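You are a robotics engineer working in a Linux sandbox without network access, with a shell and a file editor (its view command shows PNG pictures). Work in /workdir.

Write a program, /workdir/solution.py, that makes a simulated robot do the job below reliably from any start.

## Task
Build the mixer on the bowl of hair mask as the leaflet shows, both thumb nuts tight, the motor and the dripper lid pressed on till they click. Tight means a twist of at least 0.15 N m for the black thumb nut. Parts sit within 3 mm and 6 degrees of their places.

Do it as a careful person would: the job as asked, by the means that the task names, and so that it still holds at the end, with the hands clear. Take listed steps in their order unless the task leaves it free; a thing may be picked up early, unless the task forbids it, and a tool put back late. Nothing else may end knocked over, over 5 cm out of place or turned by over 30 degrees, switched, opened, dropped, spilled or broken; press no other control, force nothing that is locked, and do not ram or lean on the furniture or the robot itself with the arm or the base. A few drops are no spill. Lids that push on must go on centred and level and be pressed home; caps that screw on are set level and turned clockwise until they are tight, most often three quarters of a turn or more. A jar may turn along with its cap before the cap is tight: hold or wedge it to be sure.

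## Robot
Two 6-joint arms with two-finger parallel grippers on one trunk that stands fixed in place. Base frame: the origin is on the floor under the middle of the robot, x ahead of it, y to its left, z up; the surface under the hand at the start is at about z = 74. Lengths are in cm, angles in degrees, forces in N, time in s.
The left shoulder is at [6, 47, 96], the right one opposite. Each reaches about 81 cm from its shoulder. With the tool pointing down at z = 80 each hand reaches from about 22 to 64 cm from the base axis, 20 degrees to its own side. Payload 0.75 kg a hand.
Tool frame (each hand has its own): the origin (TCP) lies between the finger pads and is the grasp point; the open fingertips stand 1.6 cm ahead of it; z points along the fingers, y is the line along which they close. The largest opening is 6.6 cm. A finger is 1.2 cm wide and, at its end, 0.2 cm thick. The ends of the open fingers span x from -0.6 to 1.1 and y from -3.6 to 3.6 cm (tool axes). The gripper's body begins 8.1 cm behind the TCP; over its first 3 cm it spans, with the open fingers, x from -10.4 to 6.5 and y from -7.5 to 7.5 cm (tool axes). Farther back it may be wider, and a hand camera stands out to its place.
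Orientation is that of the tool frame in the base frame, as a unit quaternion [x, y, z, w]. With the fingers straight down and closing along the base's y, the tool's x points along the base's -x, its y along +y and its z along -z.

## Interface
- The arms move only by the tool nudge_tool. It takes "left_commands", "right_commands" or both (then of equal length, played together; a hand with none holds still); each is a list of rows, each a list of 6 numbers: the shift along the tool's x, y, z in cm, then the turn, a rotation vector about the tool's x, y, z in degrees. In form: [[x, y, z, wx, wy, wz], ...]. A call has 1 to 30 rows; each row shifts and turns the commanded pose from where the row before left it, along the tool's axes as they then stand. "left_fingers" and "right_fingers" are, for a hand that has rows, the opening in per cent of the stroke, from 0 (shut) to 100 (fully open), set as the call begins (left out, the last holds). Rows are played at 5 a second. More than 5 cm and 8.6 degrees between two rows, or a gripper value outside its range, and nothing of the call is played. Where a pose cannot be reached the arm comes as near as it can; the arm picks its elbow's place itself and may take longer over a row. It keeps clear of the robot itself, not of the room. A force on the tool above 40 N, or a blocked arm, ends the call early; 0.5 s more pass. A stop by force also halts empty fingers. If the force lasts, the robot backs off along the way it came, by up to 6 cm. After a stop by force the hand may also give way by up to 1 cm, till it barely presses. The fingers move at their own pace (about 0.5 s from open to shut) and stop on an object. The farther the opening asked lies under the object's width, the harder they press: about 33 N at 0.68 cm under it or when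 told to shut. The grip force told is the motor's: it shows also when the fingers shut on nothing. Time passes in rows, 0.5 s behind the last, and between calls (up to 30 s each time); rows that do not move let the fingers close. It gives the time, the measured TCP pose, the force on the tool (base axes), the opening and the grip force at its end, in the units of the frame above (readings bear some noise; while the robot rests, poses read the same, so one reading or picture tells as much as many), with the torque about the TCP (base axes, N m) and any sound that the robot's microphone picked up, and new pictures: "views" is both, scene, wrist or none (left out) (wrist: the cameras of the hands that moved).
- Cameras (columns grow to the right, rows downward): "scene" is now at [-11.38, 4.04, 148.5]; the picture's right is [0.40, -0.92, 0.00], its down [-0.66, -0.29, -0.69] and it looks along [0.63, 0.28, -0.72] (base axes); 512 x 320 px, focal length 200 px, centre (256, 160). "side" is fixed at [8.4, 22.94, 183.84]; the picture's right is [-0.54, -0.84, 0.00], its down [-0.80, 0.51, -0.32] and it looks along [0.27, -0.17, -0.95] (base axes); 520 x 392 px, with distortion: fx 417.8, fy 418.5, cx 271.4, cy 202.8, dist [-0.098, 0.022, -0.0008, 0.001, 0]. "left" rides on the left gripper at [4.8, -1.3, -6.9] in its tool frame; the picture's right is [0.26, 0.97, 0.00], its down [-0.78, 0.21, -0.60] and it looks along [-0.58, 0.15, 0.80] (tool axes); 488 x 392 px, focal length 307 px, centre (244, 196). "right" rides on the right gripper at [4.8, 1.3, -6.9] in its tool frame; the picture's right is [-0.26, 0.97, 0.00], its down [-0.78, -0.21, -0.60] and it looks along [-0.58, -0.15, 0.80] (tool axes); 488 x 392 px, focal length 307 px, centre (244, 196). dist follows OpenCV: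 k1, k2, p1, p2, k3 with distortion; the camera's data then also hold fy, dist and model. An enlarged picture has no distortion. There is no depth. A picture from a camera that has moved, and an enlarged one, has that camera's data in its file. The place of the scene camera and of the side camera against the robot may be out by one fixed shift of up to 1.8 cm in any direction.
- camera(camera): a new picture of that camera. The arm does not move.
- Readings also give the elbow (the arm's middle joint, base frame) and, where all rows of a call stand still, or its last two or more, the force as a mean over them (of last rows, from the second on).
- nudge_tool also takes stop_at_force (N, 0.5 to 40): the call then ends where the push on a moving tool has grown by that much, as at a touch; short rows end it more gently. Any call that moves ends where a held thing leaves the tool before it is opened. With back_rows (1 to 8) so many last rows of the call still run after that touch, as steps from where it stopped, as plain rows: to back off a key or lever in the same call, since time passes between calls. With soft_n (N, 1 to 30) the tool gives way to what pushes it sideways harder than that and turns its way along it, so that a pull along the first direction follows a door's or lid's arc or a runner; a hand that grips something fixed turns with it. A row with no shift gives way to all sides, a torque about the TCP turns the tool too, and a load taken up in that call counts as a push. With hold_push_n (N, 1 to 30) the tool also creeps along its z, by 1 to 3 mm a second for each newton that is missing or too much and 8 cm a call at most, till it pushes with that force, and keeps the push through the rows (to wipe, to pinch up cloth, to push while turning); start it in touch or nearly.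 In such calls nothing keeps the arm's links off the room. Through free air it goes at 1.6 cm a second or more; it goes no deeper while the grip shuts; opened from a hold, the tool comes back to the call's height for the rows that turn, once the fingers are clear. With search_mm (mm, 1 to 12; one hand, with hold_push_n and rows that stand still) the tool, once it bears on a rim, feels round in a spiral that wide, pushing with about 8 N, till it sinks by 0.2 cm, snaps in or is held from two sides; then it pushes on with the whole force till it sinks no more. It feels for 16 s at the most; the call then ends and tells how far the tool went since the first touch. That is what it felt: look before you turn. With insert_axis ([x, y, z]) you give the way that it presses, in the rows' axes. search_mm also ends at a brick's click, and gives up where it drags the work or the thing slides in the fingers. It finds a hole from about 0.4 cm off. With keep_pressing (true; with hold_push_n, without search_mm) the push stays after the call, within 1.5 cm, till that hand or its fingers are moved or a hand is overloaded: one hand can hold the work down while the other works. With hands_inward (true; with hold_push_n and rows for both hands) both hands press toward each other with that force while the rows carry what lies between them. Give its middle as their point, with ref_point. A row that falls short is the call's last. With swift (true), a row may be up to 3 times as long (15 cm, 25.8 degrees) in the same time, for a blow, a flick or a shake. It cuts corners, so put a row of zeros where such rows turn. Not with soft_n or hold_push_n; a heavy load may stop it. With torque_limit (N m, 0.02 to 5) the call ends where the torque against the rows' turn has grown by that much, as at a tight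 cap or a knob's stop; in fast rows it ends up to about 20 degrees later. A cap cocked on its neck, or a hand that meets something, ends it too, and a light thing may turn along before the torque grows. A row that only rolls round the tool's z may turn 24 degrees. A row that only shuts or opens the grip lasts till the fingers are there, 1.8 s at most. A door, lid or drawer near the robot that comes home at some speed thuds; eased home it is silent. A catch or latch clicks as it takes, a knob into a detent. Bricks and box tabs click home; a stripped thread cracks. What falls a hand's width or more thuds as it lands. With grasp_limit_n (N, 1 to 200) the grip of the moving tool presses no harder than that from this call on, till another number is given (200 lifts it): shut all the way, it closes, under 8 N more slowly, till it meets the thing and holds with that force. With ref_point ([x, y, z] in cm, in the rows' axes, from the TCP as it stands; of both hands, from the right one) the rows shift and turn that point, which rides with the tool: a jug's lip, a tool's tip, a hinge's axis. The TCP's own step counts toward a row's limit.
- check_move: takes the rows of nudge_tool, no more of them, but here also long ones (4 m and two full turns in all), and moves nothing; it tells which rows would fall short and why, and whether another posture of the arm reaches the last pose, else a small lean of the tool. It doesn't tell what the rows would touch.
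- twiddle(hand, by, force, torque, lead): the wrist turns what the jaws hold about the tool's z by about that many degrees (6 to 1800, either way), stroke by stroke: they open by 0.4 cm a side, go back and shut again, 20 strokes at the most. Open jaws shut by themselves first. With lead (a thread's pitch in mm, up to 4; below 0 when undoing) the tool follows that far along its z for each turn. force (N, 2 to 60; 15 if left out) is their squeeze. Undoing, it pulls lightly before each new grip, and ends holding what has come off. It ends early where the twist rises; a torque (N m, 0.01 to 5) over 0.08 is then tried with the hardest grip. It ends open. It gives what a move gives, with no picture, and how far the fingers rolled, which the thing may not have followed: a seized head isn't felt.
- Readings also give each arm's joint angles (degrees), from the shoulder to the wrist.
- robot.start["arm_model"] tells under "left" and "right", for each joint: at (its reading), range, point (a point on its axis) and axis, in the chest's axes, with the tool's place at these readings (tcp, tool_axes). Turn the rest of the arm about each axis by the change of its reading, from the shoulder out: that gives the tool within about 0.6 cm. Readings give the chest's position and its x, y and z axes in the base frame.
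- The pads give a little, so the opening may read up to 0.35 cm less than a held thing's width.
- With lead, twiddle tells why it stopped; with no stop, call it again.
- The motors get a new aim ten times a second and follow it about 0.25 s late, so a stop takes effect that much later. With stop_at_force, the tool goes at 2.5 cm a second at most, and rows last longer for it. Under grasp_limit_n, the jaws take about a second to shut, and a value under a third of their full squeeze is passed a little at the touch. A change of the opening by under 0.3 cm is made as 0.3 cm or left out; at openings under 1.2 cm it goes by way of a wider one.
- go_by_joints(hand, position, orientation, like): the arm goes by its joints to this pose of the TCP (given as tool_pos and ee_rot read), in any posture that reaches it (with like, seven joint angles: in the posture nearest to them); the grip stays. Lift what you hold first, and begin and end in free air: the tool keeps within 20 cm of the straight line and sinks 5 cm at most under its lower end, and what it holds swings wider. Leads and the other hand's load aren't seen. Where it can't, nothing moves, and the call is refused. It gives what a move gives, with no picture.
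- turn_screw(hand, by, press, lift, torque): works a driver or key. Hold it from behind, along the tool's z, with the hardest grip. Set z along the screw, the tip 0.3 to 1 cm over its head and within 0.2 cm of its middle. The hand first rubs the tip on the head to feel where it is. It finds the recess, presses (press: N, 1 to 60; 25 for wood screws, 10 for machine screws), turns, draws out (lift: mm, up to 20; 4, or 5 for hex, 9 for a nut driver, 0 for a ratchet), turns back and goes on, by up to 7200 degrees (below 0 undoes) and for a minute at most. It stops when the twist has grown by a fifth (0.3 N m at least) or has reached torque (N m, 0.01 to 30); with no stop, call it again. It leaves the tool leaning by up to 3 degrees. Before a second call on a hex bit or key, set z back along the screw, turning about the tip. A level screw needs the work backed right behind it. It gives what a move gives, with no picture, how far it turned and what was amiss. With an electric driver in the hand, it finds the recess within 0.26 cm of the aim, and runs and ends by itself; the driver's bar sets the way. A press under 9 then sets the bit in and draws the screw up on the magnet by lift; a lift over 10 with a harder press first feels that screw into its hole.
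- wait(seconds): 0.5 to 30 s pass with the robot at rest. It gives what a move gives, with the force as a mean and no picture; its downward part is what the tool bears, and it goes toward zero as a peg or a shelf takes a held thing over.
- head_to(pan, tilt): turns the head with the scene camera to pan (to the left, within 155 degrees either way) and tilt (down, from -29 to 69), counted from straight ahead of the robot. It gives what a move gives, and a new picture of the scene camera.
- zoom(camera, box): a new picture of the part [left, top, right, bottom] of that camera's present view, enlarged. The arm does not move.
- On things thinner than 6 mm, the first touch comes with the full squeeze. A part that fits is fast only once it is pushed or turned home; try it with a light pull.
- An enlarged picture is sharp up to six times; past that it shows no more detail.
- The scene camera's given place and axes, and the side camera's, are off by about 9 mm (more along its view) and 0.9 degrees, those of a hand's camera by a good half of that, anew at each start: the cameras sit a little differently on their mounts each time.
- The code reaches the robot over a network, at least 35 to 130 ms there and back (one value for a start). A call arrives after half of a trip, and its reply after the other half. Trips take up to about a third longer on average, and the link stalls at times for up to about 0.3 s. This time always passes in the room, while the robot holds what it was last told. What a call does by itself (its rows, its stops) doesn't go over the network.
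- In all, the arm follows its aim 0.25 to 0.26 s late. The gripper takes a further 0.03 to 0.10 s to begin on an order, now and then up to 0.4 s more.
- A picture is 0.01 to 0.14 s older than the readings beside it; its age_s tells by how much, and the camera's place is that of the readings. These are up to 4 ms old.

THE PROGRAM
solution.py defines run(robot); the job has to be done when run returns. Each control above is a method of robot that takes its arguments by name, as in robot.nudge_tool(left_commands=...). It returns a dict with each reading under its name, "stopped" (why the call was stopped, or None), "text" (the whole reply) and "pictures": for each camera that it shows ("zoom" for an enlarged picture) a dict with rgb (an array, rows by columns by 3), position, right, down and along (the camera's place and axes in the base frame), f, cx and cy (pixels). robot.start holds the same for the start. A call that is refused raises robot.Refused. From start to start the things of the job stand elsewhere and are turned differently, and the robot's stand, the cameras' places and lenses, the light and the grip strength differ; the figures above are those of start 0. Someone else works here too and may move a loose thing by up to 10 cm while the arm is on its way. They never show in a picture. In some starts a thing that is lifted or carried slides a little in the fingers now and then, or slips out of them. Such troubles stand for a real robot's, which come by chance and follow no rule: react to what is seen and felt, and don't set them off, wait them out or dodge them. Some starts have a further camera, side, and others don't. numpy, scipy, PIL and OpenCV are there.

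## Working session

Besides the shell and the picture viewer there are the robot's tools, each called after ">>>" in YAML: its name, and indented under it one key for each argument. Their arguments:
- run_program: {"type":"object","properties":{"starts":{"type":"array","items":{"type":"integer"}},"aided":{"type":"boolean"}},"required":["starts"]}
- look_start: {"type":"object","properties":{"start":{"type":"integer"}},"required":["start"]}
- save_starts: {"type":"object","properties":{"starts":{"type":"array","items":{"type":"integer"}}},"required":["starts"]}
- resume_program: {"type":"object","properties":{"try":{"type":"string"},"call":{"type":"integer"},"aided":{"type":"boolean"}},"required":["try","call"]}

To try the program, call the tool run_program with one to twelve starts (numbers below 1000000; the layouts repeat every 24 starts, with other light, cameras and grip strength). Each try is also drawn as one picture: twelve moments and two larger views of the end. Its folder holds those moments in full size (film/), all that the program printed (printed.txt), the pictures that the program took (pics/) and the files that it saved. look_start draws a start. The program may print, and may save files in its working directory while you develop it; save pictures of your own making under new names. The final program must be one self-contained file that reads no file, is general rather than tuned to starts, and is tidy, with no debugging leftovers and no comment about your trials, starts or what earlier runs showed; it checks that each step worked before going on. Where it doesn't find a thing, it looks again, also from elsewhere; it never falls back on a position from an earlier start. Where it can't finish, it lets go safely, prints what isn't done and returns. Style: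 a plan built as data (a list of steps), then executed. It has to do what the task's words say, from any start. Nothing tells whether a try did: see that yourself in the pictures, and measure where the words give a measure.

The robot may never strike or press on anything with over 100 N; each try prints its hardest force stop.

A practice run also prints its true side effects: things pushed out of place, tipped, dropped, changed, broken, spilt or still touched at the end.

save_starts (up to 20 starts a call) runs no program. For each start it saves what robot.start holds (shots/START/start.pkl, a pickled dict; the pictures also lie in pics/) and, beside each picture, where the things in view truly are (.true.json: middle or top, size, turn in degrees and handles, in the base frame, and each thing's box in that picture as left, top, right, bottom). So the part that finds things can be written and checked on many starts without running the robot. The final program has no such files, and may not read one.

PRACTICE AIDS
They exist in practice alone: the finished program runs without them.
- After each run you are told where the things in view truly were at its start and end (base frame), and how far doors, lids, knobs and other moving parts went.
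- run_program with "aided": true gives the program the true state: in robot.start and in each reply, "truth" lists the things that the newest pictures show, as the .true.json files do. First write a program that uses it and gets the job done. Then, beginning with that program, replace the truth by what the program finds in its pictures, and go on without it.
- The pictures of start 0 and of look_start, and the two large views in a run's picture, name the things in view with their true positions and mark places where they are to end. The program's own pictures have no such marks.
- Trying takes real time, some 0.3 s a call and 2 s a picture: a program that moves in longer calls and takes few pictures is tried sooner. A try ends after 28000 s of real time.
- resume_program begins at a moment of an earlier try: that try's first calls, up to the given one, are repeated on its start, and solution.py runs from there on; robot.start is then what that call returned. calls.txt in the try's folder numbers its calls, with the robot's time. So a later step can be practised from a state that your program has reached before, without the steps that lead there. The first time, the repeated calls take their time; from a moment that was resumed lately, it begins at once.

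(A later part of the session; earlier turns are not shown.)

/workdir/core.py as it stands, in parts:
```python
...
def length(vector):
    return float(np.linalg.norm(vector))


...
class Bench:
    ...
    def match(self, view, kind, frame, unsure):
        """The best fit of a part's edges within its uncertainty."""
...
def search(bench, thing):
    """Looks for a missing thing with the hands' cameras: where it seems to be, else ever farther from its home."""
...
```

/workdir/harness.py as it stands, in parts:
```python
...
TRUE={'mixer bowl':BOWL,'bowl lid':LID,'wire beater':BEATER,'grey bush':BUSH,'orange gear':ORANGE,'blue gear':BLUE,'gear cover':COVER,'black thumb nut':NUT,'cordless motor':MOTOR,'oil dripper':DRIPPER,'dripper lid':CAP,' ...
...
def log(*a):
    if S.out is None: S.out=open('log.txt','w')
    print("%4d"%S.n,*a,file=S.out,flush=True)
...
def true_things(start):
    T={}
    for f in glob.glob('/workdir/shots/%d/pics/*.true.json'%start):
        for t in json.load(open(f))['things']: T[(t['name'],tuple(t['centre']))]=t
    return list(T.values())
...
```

```bash
cd /workdir; cat src/m_job.py; cat harness.py
```

```text
# ---------------------------------------------------------------- the job


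def stud_strain(bench, frame):
    """How awkward it is to turn the nuts, were the bowl at this frame."""
    tools = np.array([[frame @ shift(*xy, z) @ turn(1, 180) for z in (15, 19.5)] for xy in STUDS])
    return np.min([strain(arm.solve(tools) * (1, 1, 1, 1, 1, 0)).max(1) for arm in bench.arms], 0).max()


def draw_bowl_near(bench, step):
    """Where the hands can't get straight over the nuts, draws the bowl nearer by its rim."""
    bowl = bench.bowl
    for _ in range(3):
        if stud_strain(bench, bowl.frame) < 0.4:
            return
        bench.inspect(bench.left, bowl)
        others = [t.body for t in bench.things if t.root is not bowl]
        wall = np.array([(*xy, z, 0.3) for radius, z in ((6.1, 0.4), (6.5, 2.5), (7, 5), (7.5, 8.5)) for xy in ring(radius, 48)])
        options = []
        for way in (shift(x, y) for x in np.arange(-20, 0.1, 1.0) for y in np.arange(-10, 14.1, 1.0)):
            if (way @ bowl.frame)[0, 3] > 37 and stud_strain(bench, shift(0.7, -0.7) @ way @ bowl.frame) < 0.3:
                sweep = np.array([shift(*share * way[:3, 3]) @ bowl.frame for share in (0.25, 0.5, 0.75, 1)])
                room = room_for(spread_balls(sweep, wall), others, 2.0).min()
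                options += [(length(way[:3, 3]) - 1.5 * room, way)] * bool(room > 0.3)
        if not options:
            raise Mishap("there is no room to draw the bowl nearer")
        way = min(options, key=lambda option: option[0])[1]
        side = turn(2, np.degrees(np.arctan2(way[1, 3], way[0, 3])) - yaw_of(bowl.frame)) @ shift(7.5, 0, 8.4)
        holds = inverse(np.array([side @ turn(1, 180 + lean) @ turn(2, np.array([90, -90])) for lean in (6, 13, 20)]))
        onward = reach_costs(bench, bench.left, bowl, holds, np.full(3, 1.2), way @ bowl.frame, 1.0)
        arm, hold, width = easiest(bench, bowl, Grips(holds, np.full(3, 1.2), np.array([0, 0.4, 1.0])), onward)
        reach_for(bench, arm, bowl, hold, width)
        arm.fingers(0)
        start = arm.frame
        arm.glide(way @ start, 0.12, free=False)
        bowl.local = shift(*(arm.frame - start)[:2, 3]) @ bowl.local
        bowl.loosen((0.5, 0.5, 0.01), (0.01, 0.01, 8))
        arm.relax()
        withdraw(arm, opening(width))
        bench.inspect(arm, bowl, 2)
    if stud_strain(bench, bowl.frame) >= 0.4:
        raise Mishap("the bowl stays too far away")


def bring(bench, thing, step):
    """Takes a part from where it lies to the hand that can fit it. Gives that arm and the seat."""
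    ways = Ways(bench, thing, step)
    for _ in range(8):
        arm = next((arm for arm in bench.arms if arm.load), None)
        if arm is None:
            arm = bench.left if thing.centre[1] > 3 else bench.right
            bench.park(arm.mate)
            if thing.parent is None:
                identify(bench, arm, thing)
            else:
                bench.inspect(arm, thing, 2)
            lift = max(thing.kind.lift, step.entry + 0.5 if thing.parent else 0)
            grip = ways.first_grip(lift)
            if grip is None:
                fetch_nearer(bench, thing)
                continue
            arm, hold, width = grip
            pick(bench, arm, thing, hold, width, lift)
        move, target = ways.next_move(arm)
        if move == "fit":
            return arm, target
        {"stage": stage, "pass": hand_over}[move](bench, arm, target)
    raise Mishap(f"the {thing.kind.name} does not get to its place")


def mount(bench, step):
    """Fetches a part and puts it on its seat."""
    spare = [thing for thing in bench.all(step.kind) if thing not in bench.fitted.values()]
    thing = min(spare, key=lambda t: (t.parent is None, t.missing, t.tries, length(t.centre - bench.bowl.centre)))
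    thing.tries += 1
    if thing.missing:
        search(bench, thing)
    if not any(arm.load for arm in bench.arms):
        bench.park(bench.right)
        bench.inspect(bench.left, bench.fitted[step.base])
    arm, thing.seat = bring(bench, thing, step)
    descent = Descent(bench, arm, step, thing.seat)
    bench.park(arm.mate)
    bench.travel(arm, arm.solve(descent.tool(step.entry + 2)))
    step.finish(descent)
    check_seat(bench, arm, thing, step.proud)
    bench.fitted[step.name] = thing
    if step.kind is LID and thing.seat[0, 0] < 0:
        bench.fitted["beater 1"], bench.fitted["beater 2"] = bench.fitted["beater 2"], bench.fitted["beater 1"]


@dataclass
class Step:
    name: str
    action: object
    base: str = "bowl"    # the fitted part that carries the new one, or that the step works on
    kind: Kind = None
    seats: tuple = ()     # the new part's frame in its base's; either one where there are two
    entry: float = 0.0    # how far above its seat it first may touch
    finish: object = lay
    proud: float = 0.0    # how far above its seat it may stay for now
    slant: float = 110    # the greatest angle between the hand and the part's axis
    guide: str = ""       # the shaft that it slides down on
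    slides: float = 0.0   # from how far above its seat it slides home by itself
    tries: int = 8
    vital: bool = True    # the work can't go on without it


PLAN = [
    Step("survey of the bench", survey, tries=3),
    Step("bowl within reach", draw_bowl_near, tries=1, vital=False),
    *[Step(f"beater {n}", mount, "bowl", BEATER, (shift(*xy, 1.3),), 2.5) for n, xy in enumerate(SHAFTS, 1)],
    Step("bowl within reach, with the beaters out of its way", draw_bowl_near, tries=3, vital=False),
    Step("lid", mount, "bowl", LID, (shift(z=9.3), shift(z=9.3) @ turn(2, 180)), 3.8),
    *[Step(f"bush {n}", mount, "lid", BUSH, (shift(*xy, -0.49),), 3.0, guide=f"beater {n}") for n, xy in enumerate(SHAFTS, 1)],
    *[Step(f"orange gear {n}", mount, "lid", ORANGE, (shift(*xy, 0.91),), 1.6, guide=f"beater {n}") for n, xy in enumerate(SHAFTS, 1)],
    Step("blue gear", mount, "lid", BLUE, (shift(*DRIVE, 0.9),), 2.4),
    Step("cover", mount, "lid", COVER, (shift(),), 4.2, proud=0.1),
    Step("thumb nut 1", mount, "lid", NUT, (shift(*STUDS[0], 3.26),), 0.9, start_nut, THREAD, 5),
    Step("thumb nut 1 tight", tighten_nut, "thumb nut 1", tries=4),
    Step("thumb nut 2", mount, "lid", NUT, (shift(*STUDS[1], 3.26),), 0.9, start_nut, THREAD, 5),
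    Step("thumb nut 2 tight", tighten_nut, "thumb nut 2", tries=4),
    Step("thumb nut 1 still tight", tighten_nut, "thumb nut 1", tries=3, vital=False),
    Step("lid square on the bowl", square_lid, "cover", tries=2, vital=False),
    Step("motor", mount, "cover", MOTOR, (shift(*DRIVE, 3.26),), 1.6, snap_on, 0.2, 50),
    Step("motor clicked", press_home, "motor", tries=2, vital=False),
    Step("dripper", mount, "lid", DRIPPER, (shift(*SPOUT, -1.2),), 1.2),
    Step("dripper lid", mount, "dripper", CAP, (shift(z=5.7),), 0.5, snap_on, 0.2, 50),
    Step("dripper lid clicked", press_home, "dripper lid", tries=2, vital=False),
    Step("drip pin", mount, "dripper lid", PIN, (shift(z=1.5 - 5.52),), 5.6, slant=95, slides=3.3),
    Step("lid still square", square_lid, "motor", tries=2, vital=False),
]


def lose(bench, thing):
    """Gives a thing up as missing, unless others ride on it that would hide it."""
    if all(t.parent is not thing or t.kind is BEATER for t in bench.things):
        fallen = shift(z=TABLE_Z - carry(thing.frame, thing.kind.shape.hull)[:, 2].min()) @ thing.frame
        thing.false_places.append(fallen[:2, 3])
        thing.attach(None, fallen, doubt(1.0, 10.0))
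        thing.missing = True
        for name in [name for name, fitted in bench.fitted.items() if fitted is thing is not bench.bowl]:
            del bench.fitted[name]
            bench.done.discard(name)


def back_off(bench, arm):
    """Takes a hand out of a tight place, upward or backward."""
    for _ in range(2):
        ways = np.array([arm.joints, arm.raised(arm.joints, 4), arm.solve(arm.frame @ shift(z=-4))])
        halves = bench.clearance(arm, (ways + arm.joints) / 2, limit=1.5)
        room = np.where(np.isfinite(strain(ways)), bench.clearance(arm, ways, limit=1.5) + halves, -np.inf)
        if room.argmax():
            arm.follow([ways[room.argmax()]], 0.3, free=False)


def recover(bench, mishap, start_anew):
    """Gets the hands clear after a mishap, and finds again what was lost."""
    for arm in sorted(bench.arms, key=lambda arm: bool(arm.load)):
        thing = arm.load
        if thing:
            arm.fingers(0)
            if arm.gap < 0.2:
                let_go(arm, opening(arm.width))
                lose(bench, thing)
        back_off(bench, arm)
    for arm in bench.arms:
        if arm.load and start_anew:
            with suppress(Mishap):
                put_down(bench, arm)
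    lost = mishap.thing if isinstance(mishap, Lost) and mishap.thing.parent not in bench.arms else None
    if lost and lost.root is not bench.bowl:
        lose(bench, lost)
    if lost or start_anew or any(thing.missing for thing in bench.things):
        view = overlook(bench)
        if not follow_bowl(bench, view) and lost and not lost.missing:
            lose(bench, lost)
        review(bench, bench.head, view)
    if bench.bowl.missing:
        search(bench, bench.bowl)


def execute(bench, plan):
    """Works through the plan, always at the first step that isn't done. Gives the names of the steps that failed."""
    setbacks, passed_over = Counter(), []
    while todo := [step for step in plan if step.name not in bench.done and step.name not in passed_over]:
        step = todo[0]
        try:
            step.action(bench, step)
            bench.done.add(step.name)
        except (Mishap, bench.robot.Refused) as mishap:
            print(f"{step.name}: {mishap}")
            setbacks[step.name] += 1
            with suppress(Mishap, bench.robot.Refused):
                recover(bench, mishap, setbacks[step.name] % 3 == 0)
            if setbacks[step.name] >= step.tries:
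                if step.vital:
                    break
                passed_over.append(step.name)
    return [step.name for step in plan if step.name not in bench.done]


def run(robot):
    bench = Bench(robot)
    undone = execute(bench, PLAN)
    for arm in bench.arms:
        with suppress(Mishap, robot.Refused):
            if arm.load:
                put_down(bench, arm)
            bench.park(arm)
    print("Not done: " + ", ".join(undone) if undone else "The mixer is built.")
"""Development wrappers: logging, overlays, checkpoints."""
import sys,os,time,pickle,io,json,glob
sys.path.insert(0,'/workdir')
import core
from core import *
np.set_printoptions(precision=2,suppress=True,linewidth=200)
KINDS={k.name:k for k in vars(core).values() if isinstance(k,Kind)}
TRUE={'mixer bowl':BOWL,'bowl lid':LID,'wire beater':BEATER,'grey bush':BUSH,'orange gear':ORANGE,'blue gear':BLUE,'gear cover':COVER,'black thumb nut':NUT,'cordless motor':MOTOR,'oil dripper':DRIPPER,'dripper lid':CAP,'red drip pin':PIN}
class S: n=0; robot=None; out=None; truth=[]; pic=0; save="runs" in os.getcwd(); t0=time.time()
def log(*a):
    if S.out is None: S.out=open('log.txt','w')
    print("%4d"%S.n,*a,file=S.out,flush=True)
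S.seen={}
core.print=lambda *a: (log('MISHAP',*a),print(*a))
def watch(truth):
    for t in truth:
        if t['name'] in ('cordless motor','mixer bowl','oil dripper','dripper lid','red drip pin','gear cover','bowl lid','blue gear'):
            o=S.seen.get(t['name'])
            if o is None or length(np.subtract(o['centre'],t['centre']))>0.25 or abs(wrap(o['yaw']-t['yaw']))>4:
                if o is not None and o['centre'][2]<79 and t['centre'][2]<79: log('  moved',t['name'],o['centre'],o['yaw'],'->',t['centre'],t['yaw'])
                S.seen[t['name']]=t
class Spy:
    def __init__(s,robot): s.r=robot; s.start=robot.start; s.Refused=robot.Refused; S.robot=s
    def __getattr__(s,name):
        def f(**k):
            S.n+=1
            try: r=getattr(s.r,name)(**k)
            except s.Refused as e: log('REFUSED',name,str(e)[:200]); raise
            if r.get('truth'): S.truth=r['truth']+(S.truth if k.get('camera')=='scene' and name=='zoom' else []); watch(r['truth'])
            extra=[l for l in r['text'].split('\n') if l and not l.startswith(('left_','right_','left joints','right joints','time_s','chest','head pan','zoom','scene','picture','stops so far','taken'))]
            if r['stopped'] or (extra and name not in('zoom',)): log('   !',name,r['stopped'] or '',[e[:220] for e in extra if e!=r['stopped']])
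            return r
        return f
def overlay(view,shape,frames,name):
    out=[view.outline(shape,T,500)[1] for T in frames]; px=np.vstack(out)
    if not len(px): return
    lo,hi=np.maximum(px.min(0)-25,0).astype(int),np.minimum(px.max(0)+25,view.size).astype(int)
    k=400/max(hi-lo); im=cv2.resize(view.rgb[lo[1]:hi[1],lo[0]:hi[0]],None,fx=k,fy=k,interpolation=cv2.INTER_CUBIC)
    im=(255*(im/255.)**0.75).astype(np.uint8)
    for P,c in zip(out,[(255,0,255),(0,255,255)]):
        for p in P[::1 if c[0] else 3]:
            x,y=(p-lo+0.5)*k-0.5; cv2.circle(im,(int(x*8),int(y*8)),7,c,-1,cv2.LINE_AA,3)
    os.makedirs('m',exist_ok=True); cv2.imwrite('m/%04d_%s.jpg'%(S.n,name.replace(' ','')),im[::-1,::-1,::-1])
def true_of(thing):
    c=[t for t in S.truth if TRUE.get(t['name']) is thing.kind]
    return min(c,key=lambda t:length(thing.centre-t['centre'])) if c else None
def wrap_(owner,name,after=None,before=None):
    old=getattr(owner,name)
    def new(*a,**k):
        if before: before(*a,**k)
        r=old(*a,**k)
        if after: after(r,*a,**k)
        return r
    setattr(owner,name,new)
def on_match(fit,bench,view,kind,frame,unsure):
    d=difference(fit.frame,frame,kind.shape.centre)
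    S.last='%s score %.2f seen %d step %s chi %.0f'%(kind.name,fit.score,fit.seen,d,d@np.linalg.solve(unsure,d))
    if kind.name=='fingers': log('  m',S.last)
    elif S.save: overlay(view,kind.shape,[fit.frame,frame],kind.name)
def on_measure(r,bench,camera,view,thing,*a):
    if r is None: return
    t=true_of(thing)
    log('  m' if r else '  m FAIL',getattr(camera.parent,'side','head')[0],S.last,*(['true',thing.centre-t['centre'],'tilt %.1f/%d'%(tilt_of(thing.frame),t['tilt'])] if t else []))
wrap_(Bench,'match',on_match); wrap_(Bench,'measure',on_measure)
wrap_(Bench,'route',lambda r,b,arm,goal,gap=None: log(' travel',arm.side,goal.round(),'short %.1f'%r[1]))
wrap_(Arm,'settle',lambda r,arm,goal,point=(0,0,0),*a,**k: log('  settle',difference(arm.frame,goal,point)))
wrap_(Arm,'fingers',lambda r,arm,gap,**k: log('  fingers',arm.side,gap,'->',arm.gap,arm.reply[arm.side+'_grip_force']))
wrap_(core.Descent,'sink',lambda r,d,h: log('  sink to %.2f at %.2f'%(h,d.height),'aside',d.aside,'off',difference(d.arm.frame,d.tool(d.height),d.thing.local[:3,3]),'F',d.arm.reply[d.arm.side+'_force'],'gap',d.arm.gap))
def pitch(hold): return round(float(np.degrees(np.arctan2(-hold[0,2],-hold[2,2]))))
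wrap_(core,'pick',before=lambda b,arm,thing,hold,width,lift: log('PICK',arm.side,thing.kind.name,'pitch',pitch(hold),'w',width,'at',thing.centre))
wrap_(core,'stage',before=lambda b,arm,frame: log('STAGE',arm.side,frame[:3,3]))
wrap_(core,'hand_over',before=lambda b,arm,o: log('PASS',arm.side,[pitch(h) for h,w in o]))
wrap_(core.Descent,'line_up',before=lambda d: log('FIT',d.arm.side,d.step.name,'pitch',pitch(d.arm.load.local)))
wrap_(core,'put_down',before=lambda b,arm: log('PUT DOWN',arm.side))
wrap_(core,'follow_bowl',lambda r,b,v: log('FOLLOW BOWL',r,b.bowl.centre,'%.0f'%yaw_of(b.bowl.frame)))
wrap_(core,'search',before=lambda b,t: log('SEARCH',t.kind.name))
wrap_(core,'check_seat',lambda r,b,arm,t,*a: log('SEAT',t.kind.name,np.array(seat_error(t,t.parent.frame@t.seat))))
def on_look_for(r,b,camera,view,things,found):
    for thing in things:
        t=true_of(thing); sc=np.array([s.score for s in found if s.kind is thing.kind][:3])
        if thing.missing and len(things)>1 and camera is not b.head and not (sc>0.2).any(): continue
        log('  spot',thing.kind.name,*(['MISSING'] if thing.missing else [thing.centre,'tilt %d'%tilt_of(thing.frame)]+(['true',thing.centre-t['centre'],t['tilt']] if t else [])),sc)
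        if thing.missing and len(things)==1 and S.save: cv2.imwrite('m/%04d_miss_%s.jpg'%(S.n,thing.kind.name.replace(' ','')),view.rgb[:,:,::-1])
wrap_(core,'look_for',on_look_for)
wrap_(core,'identify',lambda r,b,arm,t: log('IDENT',t.kind.name,t.centre,'tilt %d'%tilt_of(t.frame),*(['true',t.centre-true_of(t)['centre'],true_of(t)['tilt']] if true_of(t) else [])))
def yaws(): return [(t['name'],t['yaw']) for t in S.truth if t['name'] in('mixer bowl','bowl lid')]
wrap_(core,'lid_askew',lambda r,b: log('ASKEW %.1f bowl %.1f lid %.1f'%(r,yaw_of(b.bowl.frame),yaw_of(b.fitted['lid'].frame)),yaws()))
wrap_(core,'fetch_nearer',before=lambda b,t: log('FETCH NEARER',t.kind.name))
wrap_(core,'seat_error',lambda r,t,seat: log('  nut off',np.array(r)) if t.kind is NUT and t.parent in t.belief.nodes[:6] and r[1]<1 else 0)
def hook(step):
    act=step.action
    def action(b,s):
        log('STEP',s.name); act(b,s); b.done.add(s.name); checkpoint(b,s.name)
    step.action=action
for _s in PLAN: hook(_s)
def resume(robot,path,upto=None):
    robot=Spy(robot); b=restore('/workdir/runs/'+path+'.pkl'); log('undone',execute(b,PLAN[:upto])); return b
os.makedirs('m',exist_ok=True) if S.save else 0
class P(pickle.Pickler):
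    def persistent_id(s,o):
        if isinstance(o,Kind): return o.name
        if isinstance(o,Spy): return 'robot'
class U(pickle.Unpickler):
    def persistent_load(s,i): return S.robot if i=='robot' else KINDS[i]
def checkpoint(bench,tag):
    os.makedirs('ck',exist_ok=True)
    for a in bench.arms: a.reply={k:v for k,v in a.reply.items() if k!='pictures'}
    with open('ck/%s.pkl'%tag,'wb') as f: P(f).dump((bench,S.n))
    log('CHECKPOINT',tag,'call',S.n,'real %.0f cpu %.0f'%(time.time()-S.t0,time.process_time()),'robot',bench.left.reply['time_s'])
def restore(path):
    bench,S.n=U(open(path,'rb')).load(); vars(bench).setdefault('clutter',[])
    for t in bench.things: vars(t).setdefault('failed_grips',[])
    return bench
def true_things(start):
    T={}
    for f in glob.glob('/workdir/shots/%d/pics/*.true.json'%start):
        for t in json.load(open(f))['things']: T[(t['name'],tuple(t['centre']))]=t
    return list(T.values())
def _before_follow(arm,path,*a,**k): S.f0=(arm.joints.copy(),arm.aim.copy(),arm.droop.copy())
def _after_follow(r,arm,path,pace=1.0,rest=1,free=True,**k):
    with open('servo.jsonl','a') as f: f.write(json.dumps(dict(n=S.n,side=arm.side,q0=S.f0[0].tolist(),a0=S.f0[1].tolist(),droop=S.f0[2].tolist(),path=np.array(path).tolist(),aim=arm.aim.tolist(),q=arm.joints.tolist(),free=free,pace=pace,rest=rest,load=arm.load.kind.name if arm.load else None,t=arm.reply['time_s'],stop=bool(r)))+'\n')
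def rejoin(b,run,n):
    """Arms' state as it was after call n of a run."""
    S.n=n
    for a in b.arms: a.note(S.robot.start)
    for l in open('/workdir/runs/%s/servo.jsonl'%run):
        d=json.loads(l)
        if d['n']<=n:
            a=b.left if d['side']=='left' else b.right; a.aim=np.array(d['aim']); a.droop=np.array(d['droop'])
def tr(*names): return [(t['name'][-5:],t['centre'],t['yaw'],t['tilt']) for t in S.truth if t['name'] in names and t['centre'][2]>78]
wrap_(Arm,'roll',lambda r,arm,d,*a,**k: log('  roll %.0f at %.0f T %.2f F %.0f'%(d,arm.rolled,arm.twist,arm.push),*tr('bowl lid','black thumb nut')) if d>0 else 0)
wrap_(Arm,'press',lambda r,arm,goal,way,force,*a,**k: log('  press',force,'F',arm.reply[arm.side+'_force'],'at',difference(arm.frame,goal)))
_t=core.tighten
def _tighten(arm):
    old=arm.play
    def play(*a,**k): r=old(*a,**k); log('   tighten at %.0f T %.2f F %.0f'%(arm.rolled,arm.twist,arm.push),*tr('bowl lid')); return r
    arm.play=play
    try: return _t(arm)
    finally: del arm.play
core.tighten=_tighten
```

```bash
cd /workdir; cat tools/servo2.py; cat tools/ed.py; cat tools/mis.sh tools/seg.sh; ls runs | tail -30
```

```text
import sys; sys.path.insert(0,'/workdir')
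from harness import *
np.set_printoptions(precision=3)
def levers(m,q):
    L=np.array(linkage(m,q)); axes=L[np.arange(6),:3,[2,1,1,0,1,0]]*np.where([1,0,0,1,0,1],m,1)[:,None]
    pts=[L[2][:3,3],L[4][:3,3],carry(L[6],(0,0,-10)),carry(L[6],(5,0,-10))]
    return np.array([-cross(axes,p-L[:6,:3,3])[:,2] for p in pts]).T   # lever of gravity at each joint
for run in sorted(glob.glob('runs/044_*')):
  for side in('left','right'):
    D=[d for d in map(json.loads,open(run+'/exp.jsonl')) if d['side']==side]; m=1 if side=='right' else -1
    off=np.array([np.subtract(d['aim'],d['q']) for d in D]); way=np.sign([np.subtract(d['aim'],d['a0']) for d in D])
    Lv=np.array([levers(m,np.array(d['q'])) for d in D])
    out=[]
    for j in range(6):
        g={0:0*Lv[:,0,0],1:(Lv[:,1,0]+Lv[:,1,1]+Lv[:,1,2])/3,2:(Lv[:,2,1]+Lv[:,2,2])/2}.get(j,Lv[:,j,2])
        g0=np.mean(np.abs(g)) if j in(1,2) else 0
        X=np.c_[np.ones(len(D)),g-g0,way[:,j],way[:,j]*(np.abs(g)-g0)]
        c=np.linalg.lstsq(X,off[:,j],rcond=None)[0]; r=off[:,j]-X@c
        grp=np.array([d['n'] for d in D]); r2=r-np.array([r[grp==k].mean() for k in grp])
        out.append('j%d g0 %.0f %s sd %.2f/%.2f'%(j,g0,c,r.std(),r2.std()))
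    print(run[-2:],side); print('\n'.join('    '+o for o in out))
def edit(p,*pairs):
    p='/workdir/'+p; s=open(p).read()
    for a,b in pairs:
        assert s.count(a)==1,(p,s.count(a),a); s=s.replace(a,b)
    open(p,'w').write(s)
def between(p,a,b,new):
    p='/workdir/'+p; s=open(p).read(); i=s.index(a); j=s.index(b,i) if b else len(s)
    open(p,'w').write(s[:i]+new+s[j:])
#!/bin/bash
for d in /workdir/runs/$1_start*; do echo "== ${d##*_}: $(grep CHECKPOINT $d/log.txt | tail -1 | cut -c1-90)"; grep -e MISHAP -e Traceback $d/log.txt | sed 's/MISHAP //; s/is not where it was thought to be/LOST/; s/ the / /g' | awk '{n=$1; $1=""; if($0==p){c++} else {if(p)printf "%s%s%s;", pn, p, (c>1?" x"c:""); p=$0; pn=n; c=1}} END{printf "%s%s%s\n", pn, p, (c>1?" x"c:"")}' | cut -c1-${W:-900}; done
#!/bin/bash
# seg.sh run start from to
grep -v -e "m fingers" -e "stops so far" /workdir/runs/$1_start$2/log.txt | awk -v a=$3 -v b=$4 '$1>=a && $1<=b' | cut -c1-${W:-170}
041_start25
041_start27
041_start29
041_start30
041_start32
041_start33
041_start34
041_start35
041_start36
041_start37
041_start38
041_start39
042_start40
042_start41
042_start42
042_start43
042_start49
042_start51
042_start53
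042_start54
042_start56
042_start57
042_start58
042_start61
043_start49
043_start53
044_start41
044_start49
044_start53
044_start58
```

```bash
cd /workdir; python3 tools/servo2.py; ls runs/044_start41; ls runs/043_start49; head -c 700 runs/044_start41/exp.jsonl
```

```text
41 left
    j0 g0 0 [-0.02   0.     0.128  0.   ] sd 0.13/0.11
    j1 g0 30 [-0.899 -0.03   0.669  0.016] sd 0.18/0.15
    j2 g0 28 [-0.466  0.01   0.346 -0.005] sd 0.27/0.23
    j3 g0 0 [-0.034 -0.053  0.122  0.009] sd 0.15/0.15
    j4 g0 0 [ 0.078 -0.02   0.126 -0.003] sd 0.22/0.18
    j5 g0 0 [-0.086  0.     0.145 -0.   ] sd 0.23/0.21
41 right
    j0 g0 0 [-0.025  0.     0.096  0.   ] sd 0.12/0.10
    j1 g0 33 [-0.868 -0.03   0.7    0.015] sd 0.18/0.17
    j2 g0 28 [-0.441 -0.002  0.402 -0.006] sd 0.29/0.26
    j3 g0 0 [ 0.034 -0.038  0.165  0.006] sd 0.15/0.14
    j4 g0 0 [-0.046 -0.042  0.17   0.003] sd 0.21/0.18
    j5 g0 0 [-0.023  0.     0.089 -0.   ] sd 0.21/0.18
49 left
    j0 g0 0 [0.087 0.    0.123 0.   ] sd 0.16/0.13
    j1 g0 32 [-1.075 -0.038  0.684  0.014] sd 0.24/0.20
    j2 g0 29 [-0.224  0.031  0.398 -0.031] sd 0.40/0.32
    j3 g0 0 [-0.035 -0.044  0.175 -0.005] sd 0.15/0.13
    j4 g0 0 [-0.07  -0.015  0.181  0.007] sd 0.28/0.24
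    j5 g0 0 [ 0.049 -0.     0.129  0.   ] sd 0.23/0.19
49 right
    j0 g0 0 [-0.026  0.     0.149  0.   ] sd 0.12/0.10
    j1 g0 34 [-0.971 -0.024  0.699  0.014] sd 0.17/0.16
    j2 g0 28 [-0.476 -0.015  0.46  -0.014] sd 0.30/0.25
    j3 g0 0 [ 0.036 -0.042  0.17   0.003] sd 0.17/0.14
    j4 g0 0 [ 0.023 -0.015  0.154  0.   ] sd 0.25/0.22
    j5 g0 0 [0.005 0.    0.178 0.   ] sd 0.20/0.17
53 left
    j0 g0 0 [0.032 0.    0.136 0.   ] sd 0.15/0.13
    j1 g0 31 [-0.841 -0.019  0.666  0.016] sd 0.21/0.18
    j2 g0 29 [-0.671 -0.043  0.282 -0.012] sd 0.36/0.28
    j3 g0 0 [ 0.041 -0.024  0.127 -0.004] sd 0.20/0.18
    j4 g0 0 [ 0.118 -0.002  0.17   0.017] sd 0.25/0.22
    j5 g0 0 [ 0.015 -0.     0.1   -0.   ] sd 0.30/0.23
53 right
    j0 g0 0 [-0.129  0.     0.159  0.   ] sd 0.48/0.26
    j1 g0 35 [-0.922 -0.024  0.739  0.017] sd 0.23/0.20
    j2 g0 28 [-0.497 -0.022  0.339  0.003] sd 0.35/0.27
    j3 g0 0 [ 0.056 -0.048  0.12   0.002] sd 0.16/0.15
    j4 g0 0 [-0.012 -0.015  0.168 -0.005] sd 0.23/0.20
    j5 g0 0 [ 0.035 -0.     0.175 -0.   ] sd 0.21/0.19
58 left
    j0 g0 0 [0.107 0.    0.172 0.   ] sd 0.10/0.09
    j1 g0 33 [-0.93  -0.033  0.719  0.015] sd 0.13/0.11
    j2 g0 28 [-0.373  0.013  0.458  0.01 ] sd 0.21/0.16
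    j3 g0 0 [-0.06  -0.045  0.163 -0.012] sd 0.14/0.13
    j4 g0 0 [-0.101 -0.014  0.156 -0.002] sd 0.17/0.15
    j5 g0 0 [0.061 0.    0.138 0.   ] sd 0.19/0.17
58 right
    j0 g0 0 [-0.05   0.     0.129  0.   ] sd 0.10/0.10
    j1 g0 31 [-0.918 -0.028  0.663  0.017] sd 0.13/0.11
    j2 g0 27 [-0.328 -0.005  0.331 -0.006] sd 0.20/0.17
    j3 g0 0 [ 0.048 -0.05   0.145 -0.   ] sd 0.13/0.13
    j4 g0 0 [-0.103 -0.031  0.183  0.002] sd 0.18/0.17
    j5 g0 0 [-0.063  0.     0.126 -0.   ] sd 0.17/0.15
calls.txt
exp.jsonl
film
film.png
log.txt
m
pics
printed.txt
solution.py
calls.txt
exp.jsonl
film
film.png
log.txt
m
pics
printed.txt
solution.py
{"side": "left", "n": 1, "a0": [53.9826615841488, 29.452264209594432, 63.82475894226632, 16.905268300034088, 97.57212471488293, 119.46436093297486], "aim": [54.86314041606755, 32.27609017961992, 66.6562777335657, 15.340768213217228, 95.96614205255082, 121.42628350986132], "q": [54.554298438521755, 32.585506682081906, 66.93922967942956, 15.31481012980204, 96.01734865017939, 121.23198396811496], "q0": [53.78925912078476, 29.199599590963402, 65.44110839065978, 16.80569663892543, 97.00253787174978, 119.06444251310975]}
{"side": "left", "n": 1, "a0": [54.86314041606755, 32.27609017961992, 66.6562777335657, 15.340768213217228, 95.96614205255082, 121.42628350986132], "aim": [56.11063003778697, 29.9
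```

```bash
cd /workdir; grep -e PASS -e PICK -e FIT -e MISHAP -e STAGE -e "STEP drip pin" runs/042_start41/log.txt | sed -n '/STEP drip pin/,$p' | cut -c1-140; python3 - <<'E'
import glob,re,numpy as np
rows=[]
for d in sorted(glob.glob('runs/042_*')):
    last=None;cur=None
    for l in open(d+'/log.txt'):
        m=re.search(r'travel (\w+) \[(.*?)\]',l)
        if m: last=(m.group(1),[float(x) for x in m.group(2).split()])
        m=re.search(r'FIT (\w+) (.*) pitch (-?\d+)',l)
        if m: cur=[d[-2:],m.group(1)[0],m.group(2),int(m.group(3)),last[1][2],last[1][1],'ok']; rows.append(cur)
        if 'MISHAP' in l and cur: cur[-1]=l.split(':',1)[1].strip()[:40]; cur=None
        if 'CHECKPOINT' in l: cur=None
for r in rows:
    if r[4]<44 or r[-1]!='ok': print(r)
print(len(rows), np.percentile([r[4] for r in rows],[5,25,50,75]))
E
```

```text
1001 STEP drip pin
1009 PICK right drip pin pitch 60 w 1.5 at [ 54.87 -15.3   78.79]
1017 PASS right [-135, -135, -135, -150, -150, -150, -150, -150]
1034 PASS left [60, 60, 60, 60, 60, 60, 60, 60]
1050 PASS right [-150, -150, -150, -150, -150, -150, -150, -150]
1067 PASS left [60, 60, 60, 60, 60, 60, 60, 60]
1082 FIT right drip pin pitch 60
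1087 MISHAP drip pin: the right hand is held up
1089 STEP drip pin
1090 FIT right drip pin pitch 60
1095 MISHAP drip pin: the right hand is held up
1097 STEP drip pin
1098 FIT right drip pin pitch 60
1102 MISHAP drip pin: the right hand is held up
1122 STEP drip pin
1130 MISHAP drip pin: the drip pin is not where it was thought to be
1144 STEP drip pin
1152 MISHAP drip pin: the drip pin is not where it was thought to be
1166 STEP drip pin
1174 PICK right drip pin pitch 60 w 1.5 at [34.68 -0.33 75.4 ]
1182 PASS right [-150, -150, -150, -150, -150, -150, -150, -150]
1199 PASS left [60, 60, 60, 60, 60, 60, 60, 60]
1215 PASS right [-135, -135, -135, -135, -150, -150, -150, -150]
1231 PASS left [60, 60, 60, 60, 60, 60, 60, 60]
1246 PASS right [-135, -135, -135, -135, -150, -150, -150, -150]
1262 PASS left [60, 60, 60, 60, 60, 60, 60, 60]
1278 PASS right [-135, -135, -135, -135, -150, -150, -150, -150]
1294 PASS left [60, 60, 60, 60, 60, 60, 60, 60]
1309 MISHAP drip pin: the drip pin does not get to its place
1328 STEP drip pin
1336 PICK right drip pin pitch -75 w 1.5 at [34.75 -0.35 75.39]
1349 FIT right drip pin pitch -75
1389 MISHAP The mixer is built.
['41', 'l', 'lid', 0, 82.0, 25.0, 'the lid does not go on']
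['41', 'r', 'orange gear 1', -45, 33.0, 61.0, 'ok']
['41', 'r', 'drip pin', 60, 27.0, 59.0, 'the right hand is held up']
['41', 'r', 'drip pin', 60, 27.0, 59.0, 'the right hand is held up']
['41', 'r', 'drip pin', 60, 27.0, 59.0, 'the right hand is held up']
['42', 'r', 'drip pin', 72, 28.0, 62.0, 'the drip pin is not where it was thought']
['43', 'r', 'dripper', 45, 41.0, 56.0, 'ok']
['43', 'r', 'drip pin', 44, 32.0, 51.0, 'ok']
['49', 'r', 'blue gear', -60, 33.0, 63.0, 'ok']
['49', 'r', 'drip pin', 58, 23.0, 60.0, 'the right hand is held up']
['49', 'r', 'drip pin', 93, 47.0, 60.0, 'the drip pin does not sit right']
['51', 'r', 'drip pin', 59, 29.0, 57.0, 'the right hand is held up']
['51', 'r', 'drip pin', 59, 29.0, 57.0, 'the right hand is held up']
['51', 'r', 'drip pin', 59, 29.0, 57.0, 'ok']
['53', 'r', 'drip pin', 71, 27.0, 62.0, 'the right hand is held up']
['53', 'r', 'drip pin', 71, 27.0, 62.0, 'ok']
['54', 'l', 'beater 1', 61, 87.0, 39.0, 'the beater does not go on']
['57', 'r', 'blue gear', -45, 39.0, 57.0, 'ok']
['57', 'l', 'thumb nut 2', -1, 40.0, 49.0, 'ok']
['57', 'r', 'motor', 45, 35.0, 54.0, 'the right hand is held up']
['57', 'r', 'motor', 45, 35.0, 54.0, 'ok']
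['58', 'l', 'thumb nut 1', 0, 40.0, 49.0, 'ok']
['58', 'r', 'dripper', 45, 32.0, 60.0, 'ok']
['58', 'r', 'dripper lid', 45, 32.0, 58.0, 'ok']
181 [29. 56. 72. 85.]
```

```bash
cd /workdir; ls tools shots; cat tools/far.py; cat tools/why.py; python3 - <<'E'
import glob,re,numpy as np
from collections import Counter
c=Counter()
for d in sorted(glob.glob('runs/04[12]_*')):
    cur=None
    for l in open(d+'/log.txt'):
        m=re.match(r'\s*\d+ (PICK|PASS|STAGE|FIT|IDENT|STEP|SEAT|PUT|SEARCH|FETCH)',l)
        if m: cur=m.group(1); c[cur]+=1
        if 'MISHAP' in l and 'built' not in l and 'Not done' not in l: c[cur+' fail']+=1; c[(cur,re.sub(r'the (beater|bush|orange gear|blue gear|thumb nut|drip pin|dripper lid|dripper|motor|cover|lid|bowl|left|right)','X',l.split(':',1)[1].strip()))]+=1
for k,v in sorted(c.items(),key=str): print(k,v)
E
```

```text
shots:
0
1
10
11
12
13
14
15
16
17
18
19
2
3
4
5
6
7
8
9

tools:
brd.py
build.py
cal.py
col.py
dat.py
det.py
det0.py
ed.py
far.py
feat.py
fing.py
hid1.py
hid2.py
ident.py
label.py
lg.sh
meas.py
mis.sh
models.py
mont.py
mos.py
rev.py
scale.py
seg.sh
servo.py
servo2.py
show.py
tints.py
towel.py
why.py
import sys; sys.path.insert(0,'/workdir')
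from harness import *
for ck,name,place in (("041_start37/ck/thumb nut 1 tight","thumb nut",None),("041_start30/ck/motor clicked","oil dripper",None),("041_start32/ck/cover","thumb nut",1)):
    b=restore('/workdir/runs/'+ck+'.pkl'); kind=TRUE.get(name) or KINDS[name]
    t=max([t for t in b.all(kind) if t.parent is None],key=lambda t:t.centre[0])
    if place:
        c=max([x['centre'] for x in true_things(8) if x['name']=='black thumb nut']); t.local=shift(c[0]-0.3,c[1],76)@turn(1,180)
    for k in range(3):
        t0=time.time(); t.failed_grips=[shift()]*k
        try: arm,hold,w=rough_grip(b,t)
        except Mishap as e: print(e); continue
        T=t.frame@inverse(hold); q=arm.solve(T)
        print(ck,t.centre,arm.side,'w %.1f'%w,'z',T[:3,2],'y',T[:3,1],'q',q.round(),'clear %.2f'%b.clearance(arm,q[None],w+1,without=[t])[0],'centre',carry(hold,kind.shape.centre),'%.0fs'%(time.time()-t0))
import sys; sys.path.insert(0,'/workdir')
from harness import *
def why(b,thing,grips):
    for arm in b.arms:
        tools=thing.frame@inverse(grips.holds)
        post=arm.solve(np.array([tools,shift(z=3)@tools,tools@shift(z=-BACK)]))
        ok=np.isfinite(strain(post).max(0))
        print(arm.side,'reachable',ok.sum(),'of',ok.size)
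        rows=[]
        for k,s in np.argwhere(ok):
            T=tools[k,s]
            if T[2,2]>-0.5: continue
            hb=spread_balls(T,hand_balls(opening(grips.width[k])))
            rs={(t.kind.name if t else 'table'):min(float(room_for(hb,[t.body if t else TABLE])),float(room_for(arm.limb_balls(post[0,k,s])[7:],[t.body if t else TABLE],1.5))-0.4) for t in [t for t in b.things if t is not thing]+[None]}
            rows.append((min(rs.values()),round(180-tilt_of(T)),grips.width[k],{n:round(v,2) for n,v in rs.items() if v<0.3}))
        rows.sort(key=lambda r:-r[0])
        for r in rows[:6]: print('   ',r)
def plot(b,name,extra=()):
    im=np.full((760,1300,3),255,np.uint8)
    P=lambda p:(int((75-p[1])*10),int((92-p[0])*10))
    for t in b.things:
        h=carry(t.frame,t.kind.shape.hull)[:,:2]; h=h[ConvexHull(h).vertices]
        cv2.polylines(im,[np.array([P(p) for p in h])],True,(0,0,255) if t.missing else (0,0,0),1,cv2.LINE_AA)
        cv2.putText(im,t.kind.name[:7],P(t.centre),0,0.35,(200,0,0),1,cv2.LINE_AA)
    cv2.imwrite(name,im)
if __name__=='__main__':
    b=restore('/workdir/runs/'+sys.argv[1]+'.pkl'); kind=KINDS[sys.argv[2]]
    for t in b.things: print(t.kind.name,t.centre,round(tilt_of(t.frame)),t.missing,end=' | ')
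    print()
    for t in b.all(kind):
        if t.parent is None:
            print(t.centre); why(b,t,grips_of(kind)); 
    plot(b,'/workdir/v/a.png')
FETCH fail 43
FETCH 49
FIT fail 30
FIT 343
IDENT 459
PASS fail 9
PASS 73
PICK fail 29
PICK 410
PUT 14
SEARCH fail 20
SEARCH 38
SEAT fail 2
SEAT 373
STAGE fail 2
STAGE 57
STEP fail 32
STEP 675
('FETCH', 'no way to get at X') 43
('FIT', "X can't be made out in the hand") 1
('FIT', 'X does not go on') 17
('FIT', 'X does not sit right') 1
('FIT', 'X hand is held up') 8
('FIT', 'X is not over its place') 1
('FIT', 'X is not where it was thought to be') 1
('FIT', 'X was stopped on its way down') 1
('PASS', "X can't be made out in the hand") 4
('PASS', 'X arm was stopped on its way') 1
('PASS', 'X does not get to its place') 1
('PASS', 'X hand is held up') 2
('PASS', 'the fingers did not get X') 1
('PICK', 'X arm was stopped on its way') 1
('PICK', 'X is not where it was thought to be') 17
('PICK', 'X lies otherwise than it seemed') 1
('PICK', 'no free way for X arm') 1
('PICK', 'the fingers did not get X') 9
('SEARCH', 'X is not to be found') 10
('SEARCH', 'X is not where it was thought to be') 10
('SEAT', 'X does not get tight') 2
('STAGE', 'X is not where it was thought to be') 1
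('STAGE', 'no free way for X arm') 1
('STEP', 'X arm was stopped on its way') 1
('STEP', 'X hand is held up') 1
('STEP', 'X is not where it was thought to be') 29
('STEP', 'no way to get at X') 1
```

```bash
cd /workdir; python3 - <<'E'
import glob,re,numpy as np
from collections import defaultdict
D=defaultdict(list)
for d in sorted(glob.glob('runs/04[012]_*')):
    prev=None
    for l in open(d+'/log.txt'):
        m=re.search(r' m [lr] (.*) score (\S+) seen (\d+)',l)
        if m: prev=(m.group(1),float(m.group(2)),int(m.group(3)))
        m=re.search(r'SEAT (.*) \[',l)
        if m and prev and prev[0]==m.group(1): D[m.group(1)].append(prev[1])
for k,v in D.items(): print(k,len(v),np.sort(v)[:7],np.median(v))
E
W=210 tools/seg.sh 042 49 1085 1135 | grep -v -e travel | head -70
```

```text
beater 56 [0.31 0.37 0.37 0.38 0.38 0.39 0.4 ] 0.485
lid 28 [0.36 0.42 0.43 0.44 0.44 0.44 0.44] 0.51
bush 55 [0.48 0.49 0.5  0.55 0.56 0.56 0.57] 0.69
orange gear 54 [0.48 0.51 0.51 0.51 0.53 0.54 0.55] 0.65
blue gear 26 [0.4  0.42 0.43 0.44 0.45 0.45 0.46] 0.47
cover 26 [0.32 0.41 0.43 0.44 0.44 0.45 0.47] 0.505
thumb nut 113 [0.41 0.42 0.42 0.44 0.44 0.45 0.45] 0.56
motor 21 [0.54 0.55 0.57 0.58 0.61 0.62 0.63] 0.66
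dripper 19 [0.49 0.51 0.58 0.58 0.6  0.6  0.61] 0.63
dripper lid 20 [0.59 0.64 0.72 0.73 0.73 0.74 0.79] 0.815
drip pin 15 [0.21 0.69 0.71 0.75 0.75 0.76 0.78] 0.8
1085   m h cover score 0.72 seen 255 step [-0.07  0.1   0.05 -0.19 -0.09  0.12] chi 0 true [ 0.26 -0.02 -0.02] tilt 0.4/0
1085 FOLLOW BOWL False [38.94 21.03 78.43] 66
1085 STEP drip pin
1087   m FAIL l dripper lid score 0.15 seen 213 step [-0.21 -0.11  0.35  0.35 -0.17  0.11] chi 6 true [-6.04 12.01 12.72] tilt 0.4/90
1087   m FAIL l dripper lid score 0.11 seen 206 step [-0.28 -0.02 -0.32  0.01  0.1  -0.23] chi 2 true [-6.04 12.01 12.72] tilt 0.4/90
1087   m FAIL l dripper lid score 0.10 seen 223 step [-0.29 -0.04 -0.33 -0.3   1.23  1.68] chi 3 true [-6.04 12.01 12.72] tilt 0.4/90
1087   m FAIL l dripper lid score 0.18 seen 214 step [-0.19 -0.16  0.76  0.03 -1.86 -0.05] chi 4 true [-6.04 12.01 12.72] tilt 0.4/90
1087   m l lid score 0.54 seen 43 step [-0.03 -0.02 -0.04 -0.03  0.   -0.01] chi 1 true [ 0.19 -0.14  0.06] tilt 0.2/0
1087   m l cover score 0.48 seen 69 step [-0.02 -0.   -0.06 -0.   -0.03  0.05] chi 1 true [ 0.25 -0.11 -0.02] tilt 0.4/0
1089   m FAIL l dripper lid score 0.05 seen 296 step [-0.04  0.01  0.63 -0.12 -0.23 -0.09] chi 14 true [-6.06 11.98 12.72] tilt 0.4/90
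1089   m FAIL l dripper lid score 0.07 seen 274 step [-0.3  -0.48  0.4  -0.06  0.03 -1.7 ] chi 6 true [-6.06 11.98 12.72] tilt 0.4/90
1089   m FAIL l dripper lid score 0.09 seen 284 step [ 0.83  2.21  0.02 -0.09  0.55 13.01] chi 2 true [-6.06 11.98 12.72] tilt 0.4/90
1089   m FAIL l dripper lid score 0.05 seen 296 step [-0.04  0.01  0.65 -0.6  -0.68 -1.55] chi 2 true [-6.06 11.98 12.72] tilt 0.4/90
1089   m l lid score 0.47 seen 47 step [-0.    0.05  0.07 -0.14  0.15  0.02] chi 2 true [ 0.16 -0.12  0.06] tilt 0.1/0
1089   m FAIL l cover score 0.33 seen 84 step [ 0.02  0.02  0.05  0.3  -0.01 -0.06] chi 2 true [ 0.22 -0.08 -0.02] tilt 0.3/0
1091   m FAIL l dripper lid score 0.03 seen 293 step [ 0.19  0.06 -0.17  0.41  0.55  0.08] chi 3 true [-6.09 12.02 12.72] tilt 0.3/90
1091   m FAIL l dripper lid score 0.05 seen 280 step [-0.75 -0.09 -0.16  0.27 -0.03 -0.79] chi 6 true [-6.09 12.02 12.72] tilt 0.3/90
1091   m FAIL l dripper lid score 0.03 seen 290 step [ 0.17  0.07 -0.17  1.12  0.9   0.89] chi 2 true [-6.09 12.02 12.72] tilt 0.3/90
1091   m FAIL l dripper lid score 0.17 seen 278 step [  0.48  -3.52  -1.62  -0.72   0.31 -16.23] chi 18 true [-6.09 12.02 12.72] tilt 0.3/90
1091   m l lid score 0.38 seen 35 step [ 0.02 -0.02 -0.   -0.02 -0.04 -0.  ] chi 0 true [ 0.18 -0.13  0.06] tilt 0.1/0
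1091   m l cover score 0.91 seen 36 step [ 0.02  0.   -0.09 -0.01  0.04  0.02] chi 1 true [ 0.25 -0.09 -0.02] tilt 0.3/0
1091   m FAIL l dripper score 0.01 seen 62 step [-0.1  -0.16  0.01  0.35 -0.5  -0.02] chi 6 true [-8.43  9.72  9.31] tilt 0.1/90
1091   m FAIL l drip pin score 0.01 seen 64 step [ 0.16 -0.15  0.09  0.24  0.06 -2.89] chi 3 true [0.33 1.15 6.02] tilt 11.5/16
1091 MISHAP drip pin: the dripper lid is not where it was thought to be
1105   m h cover score 0.72 seen 255 step [-0.05  0.11  0.05 -0.14 -0.13  0.02] chi 0 true [ 0.27 -0.   -0.02] tilt 0.3/0
1105 FOLLOW BOWL False [38.94 21.03 78.43] 66
1105 STEP drip pin
1107   m FAIL l dripper lid score 0.02 seen 273 step [-0.12 -0.15  0.07  0.65  0.55  0.27] chi 3 true [-6.06 12.01 12.72] tilt 0.3/90
1107   m FAIL l dripper lid score 0.06 seen 230 step [-0.6   1.26  0.04 -0.33 -0.76  2.76] chi 14 true [-6.06 12.01 12.72] tilt 0.3/90
1107   m FAIL l dripper lid score 0.14 seen 318 step [  1.97  -5.06  -0.59  -0.43   0.56 -22.28] chi 22 true [-6.06 12.01 12.72] tilt 0.3/90
1107   m FAIL l dripper lid score 0.14 seen 317 step [  1.98  -5.07  -0.61  -0.76   0.57 -23.34] chi 6 true [-6.06 12.01 12.72] tilt 0.3/90
1107   m l lid score 0.39 seen 38 step [-0.01  0.01 -0.04  0.01  0.02  0.  ] chi 0 true [ 0.18 -0.12  0.05] tilt 0.1/0
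1107   m l cover score 0.90 seen 39 step [-0.    0.02 -0.1  -0.03  0.01 -0.04] chi 1 true [ 0.24 -0.07 -0.03] tilt 0.2/0
1109   m FAIL l dripper lid score 0.04 seen 290 step [-0.06 -0.09  0.5  -0.24 -0.02 -0.23] chi 12 true [-6.07 12.03 12.71] tilt 0.3/90
1109   m FAIL l dripper lid score 0.07 seen 270 step [-0.31 -0.57  0.29 -0.07  0.13 -1.58] chi 5 true [-6.07 12.03 12.71] tilt 0.3/90
1109   m FAIL l dripper lid score 0.08 seen 284 step [ 0.9   2.19  0.17 -0.18  0.92 12.35] chi 3 true [-6.07 12.03 12.71] tilt 0.3/90
1109   m FAIL l dripper lid score 0.08 seen 250 step [ 4.9  -3.73 -0.04 -0.56 -1.37 -9.59] chi 9 true [-6.07 12.03 12.71] tilt 0.3/90
1109   m l lid score 0.47 seen 47 step [ 0.01  0.04  0.08 -0.15  0.1  -0.01] chi 1 true [ 0.16 -0.1   0.05] tilt 0.1/0
1109   m l cover score 0.38 seen 83 step [ 0.   -0.04  0.02  0.52 -0.32 -0.03] chi 8 true [ 0.21 -0.09 -0.02] tilt 0.5/0
1111   m FAIL l dripper lid score 0.04 seen 297 step [-0.08  0.01  0.37  0.04 -0.28  0.45] chi 5 true [-6.1  12.   12.72] tilt 0.4/90
1111   m FAIL l dripper lid score 0.05 seen 267 step [ 0.14  0.62  0.18 -0.68  0.5   1.82] chi 4 true [-6.1  12.   12.72] tilt 0.4/90
1111   m FAIL l dripper lid score 0.09 seen 312 step [ -0.8   -1.67  -0.74  -0.08   0.12 -11.62] chi 9 true [-6.1  12.   12.72] tilt 0.4/90
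1111   m FAIL l dripper lid score 0.09 seen 312 step [ -0.82  -1.65  -0.77  -1.13  -1.   -11.42] chi 6 true [-6.1  12.   12.72] tilt 0.4/90
1111   m l lid score 0.44 seen 22 step [ 0.02  0.04 -0.03 -0.04 -0.    0.01] chi 0 true [ 0.17 -0.1   0.06] tilt 0.2/0
1111   m l cover score 0.59 seen 68 step [ 0.    0.04 -0.07 -0.39  0.04  0.03] chi 4 true [ 0.24 -0.06 -0.03] tilt 0.3/0
1111   m l thumb nut score 0.61 seen 109 step [ 0.01  0.09 -0.09 -0.06  0.2  -0.02] chi 1 true [ 0.2  -0.12  0.06] tilt 0.2/0
1111 MISHAP drip pin: the dripper lid is not where it was thought to be
1125   m h cover score 0.72 seen 257 step [-0.04  0.09  0.05 -0.11 -0.12  0.05] chi 0 true [ 0.27  0.   -0.03] tilt 0.3/0
1125 FOLLOW BOWL False [38.94 21.03 78.43] 66
1125 MISHAP Not done: drip pin, lid still square
```

```bash
cd /workdir; python3 - <<'E'
from harness import *
for s in range(20):
    out=[]
    for t in true_things(s):
        if t['name'] in TRUE:
            c=np.array(t['centre']); d=min(length(c[:2]-(6,47)),length(c[:2]-(6,-47)))
            if d>64: out.append('%s %.0f (%.0f,%.0f,%.1f) t%d'%(t['name'].split()[-1],d,*c,t['tilt']))
    print(s,'; '.join(out))
print(true_things(8)[0])
print({t['name'] for t in true_things(8)})
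E
```

```text
0 dripper 68 (58,2,77.1) t0; lid 65 (61,-12,75.5) t0
1 dripper 66 (56,4,77.9) t0; lid 65 (58,-8,75.5) t0
2 
3 bowl 65 (56,5,78.4) t0; dripper 65 (60,-12,78.1) t0
4 lid 66 (61,-12,75.5) t0
5 dripper 68 (57,-1,77.9) t0
6 dripper 73 (62,-0,75.7) t68
7 dripper 65 (53,2,77.9) t0; nut 68 (61,-6,75.0) t4
8 dripper 66 (58,-7,77.9) t0; pin 65 (60,-12,78.7) t0; nut 73 (69,-10,75.0) t180
9 nut 66 (64,-14,75.0) t180
10 dripper 72 (63,-3,77.9) t0; nut 64 (66,-24,75.0) t0
11 nut 70 (65,-9,75.0) t180
12 cover 64 (52,-2,77.0) t7; dripper 71 (69,-15,75.7) t68; nut 69 (63,-8,75.8) t0; nut 66 (70,-29,75.0) t180
13 nut 66 (58,6,75.0) t180; lid 65 (57,-6,75.5) t0
14 dripper 65 (57,6,75.8) t67; lid 67 (60,-8,75.5) t0
15 dripper 65 (59,-8,77.9) t0
16 dripper 67 (60,8,77.1) t0; nut 71 (64,-7,75.0) t180; lid 66 (54,-2,75.5) t0
17 gear 66 (60,-8,75.8) t26; dripper 68 (57,2,77.9) t0
18 dripper 69 (58,1,77.9) t0; nut 64 (59,-10,75.8) t0
19 gear 67 (66,-18,75.3) t15; lid 68 (70,-25,74.7) t0
{'name': 'mixer bowl', 'centre': [56.7, 18.2, 78.4], 'size': [15.6, 15.6, 8.8], 'yaw': 8.0, 'tilt': 0, 'foot_top_z': [74.0, 82.8], 'box': [190, 190, 293, 289]}
{'gear cover', 'orange gear', 'blue gear', 'cordless motor', 'bowl lid', 'mixer bowl', 'red drip pin', 'grey bush', 'dripper lid', 'wire beater', 'oil dripper', 'black thumb nut'}
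```

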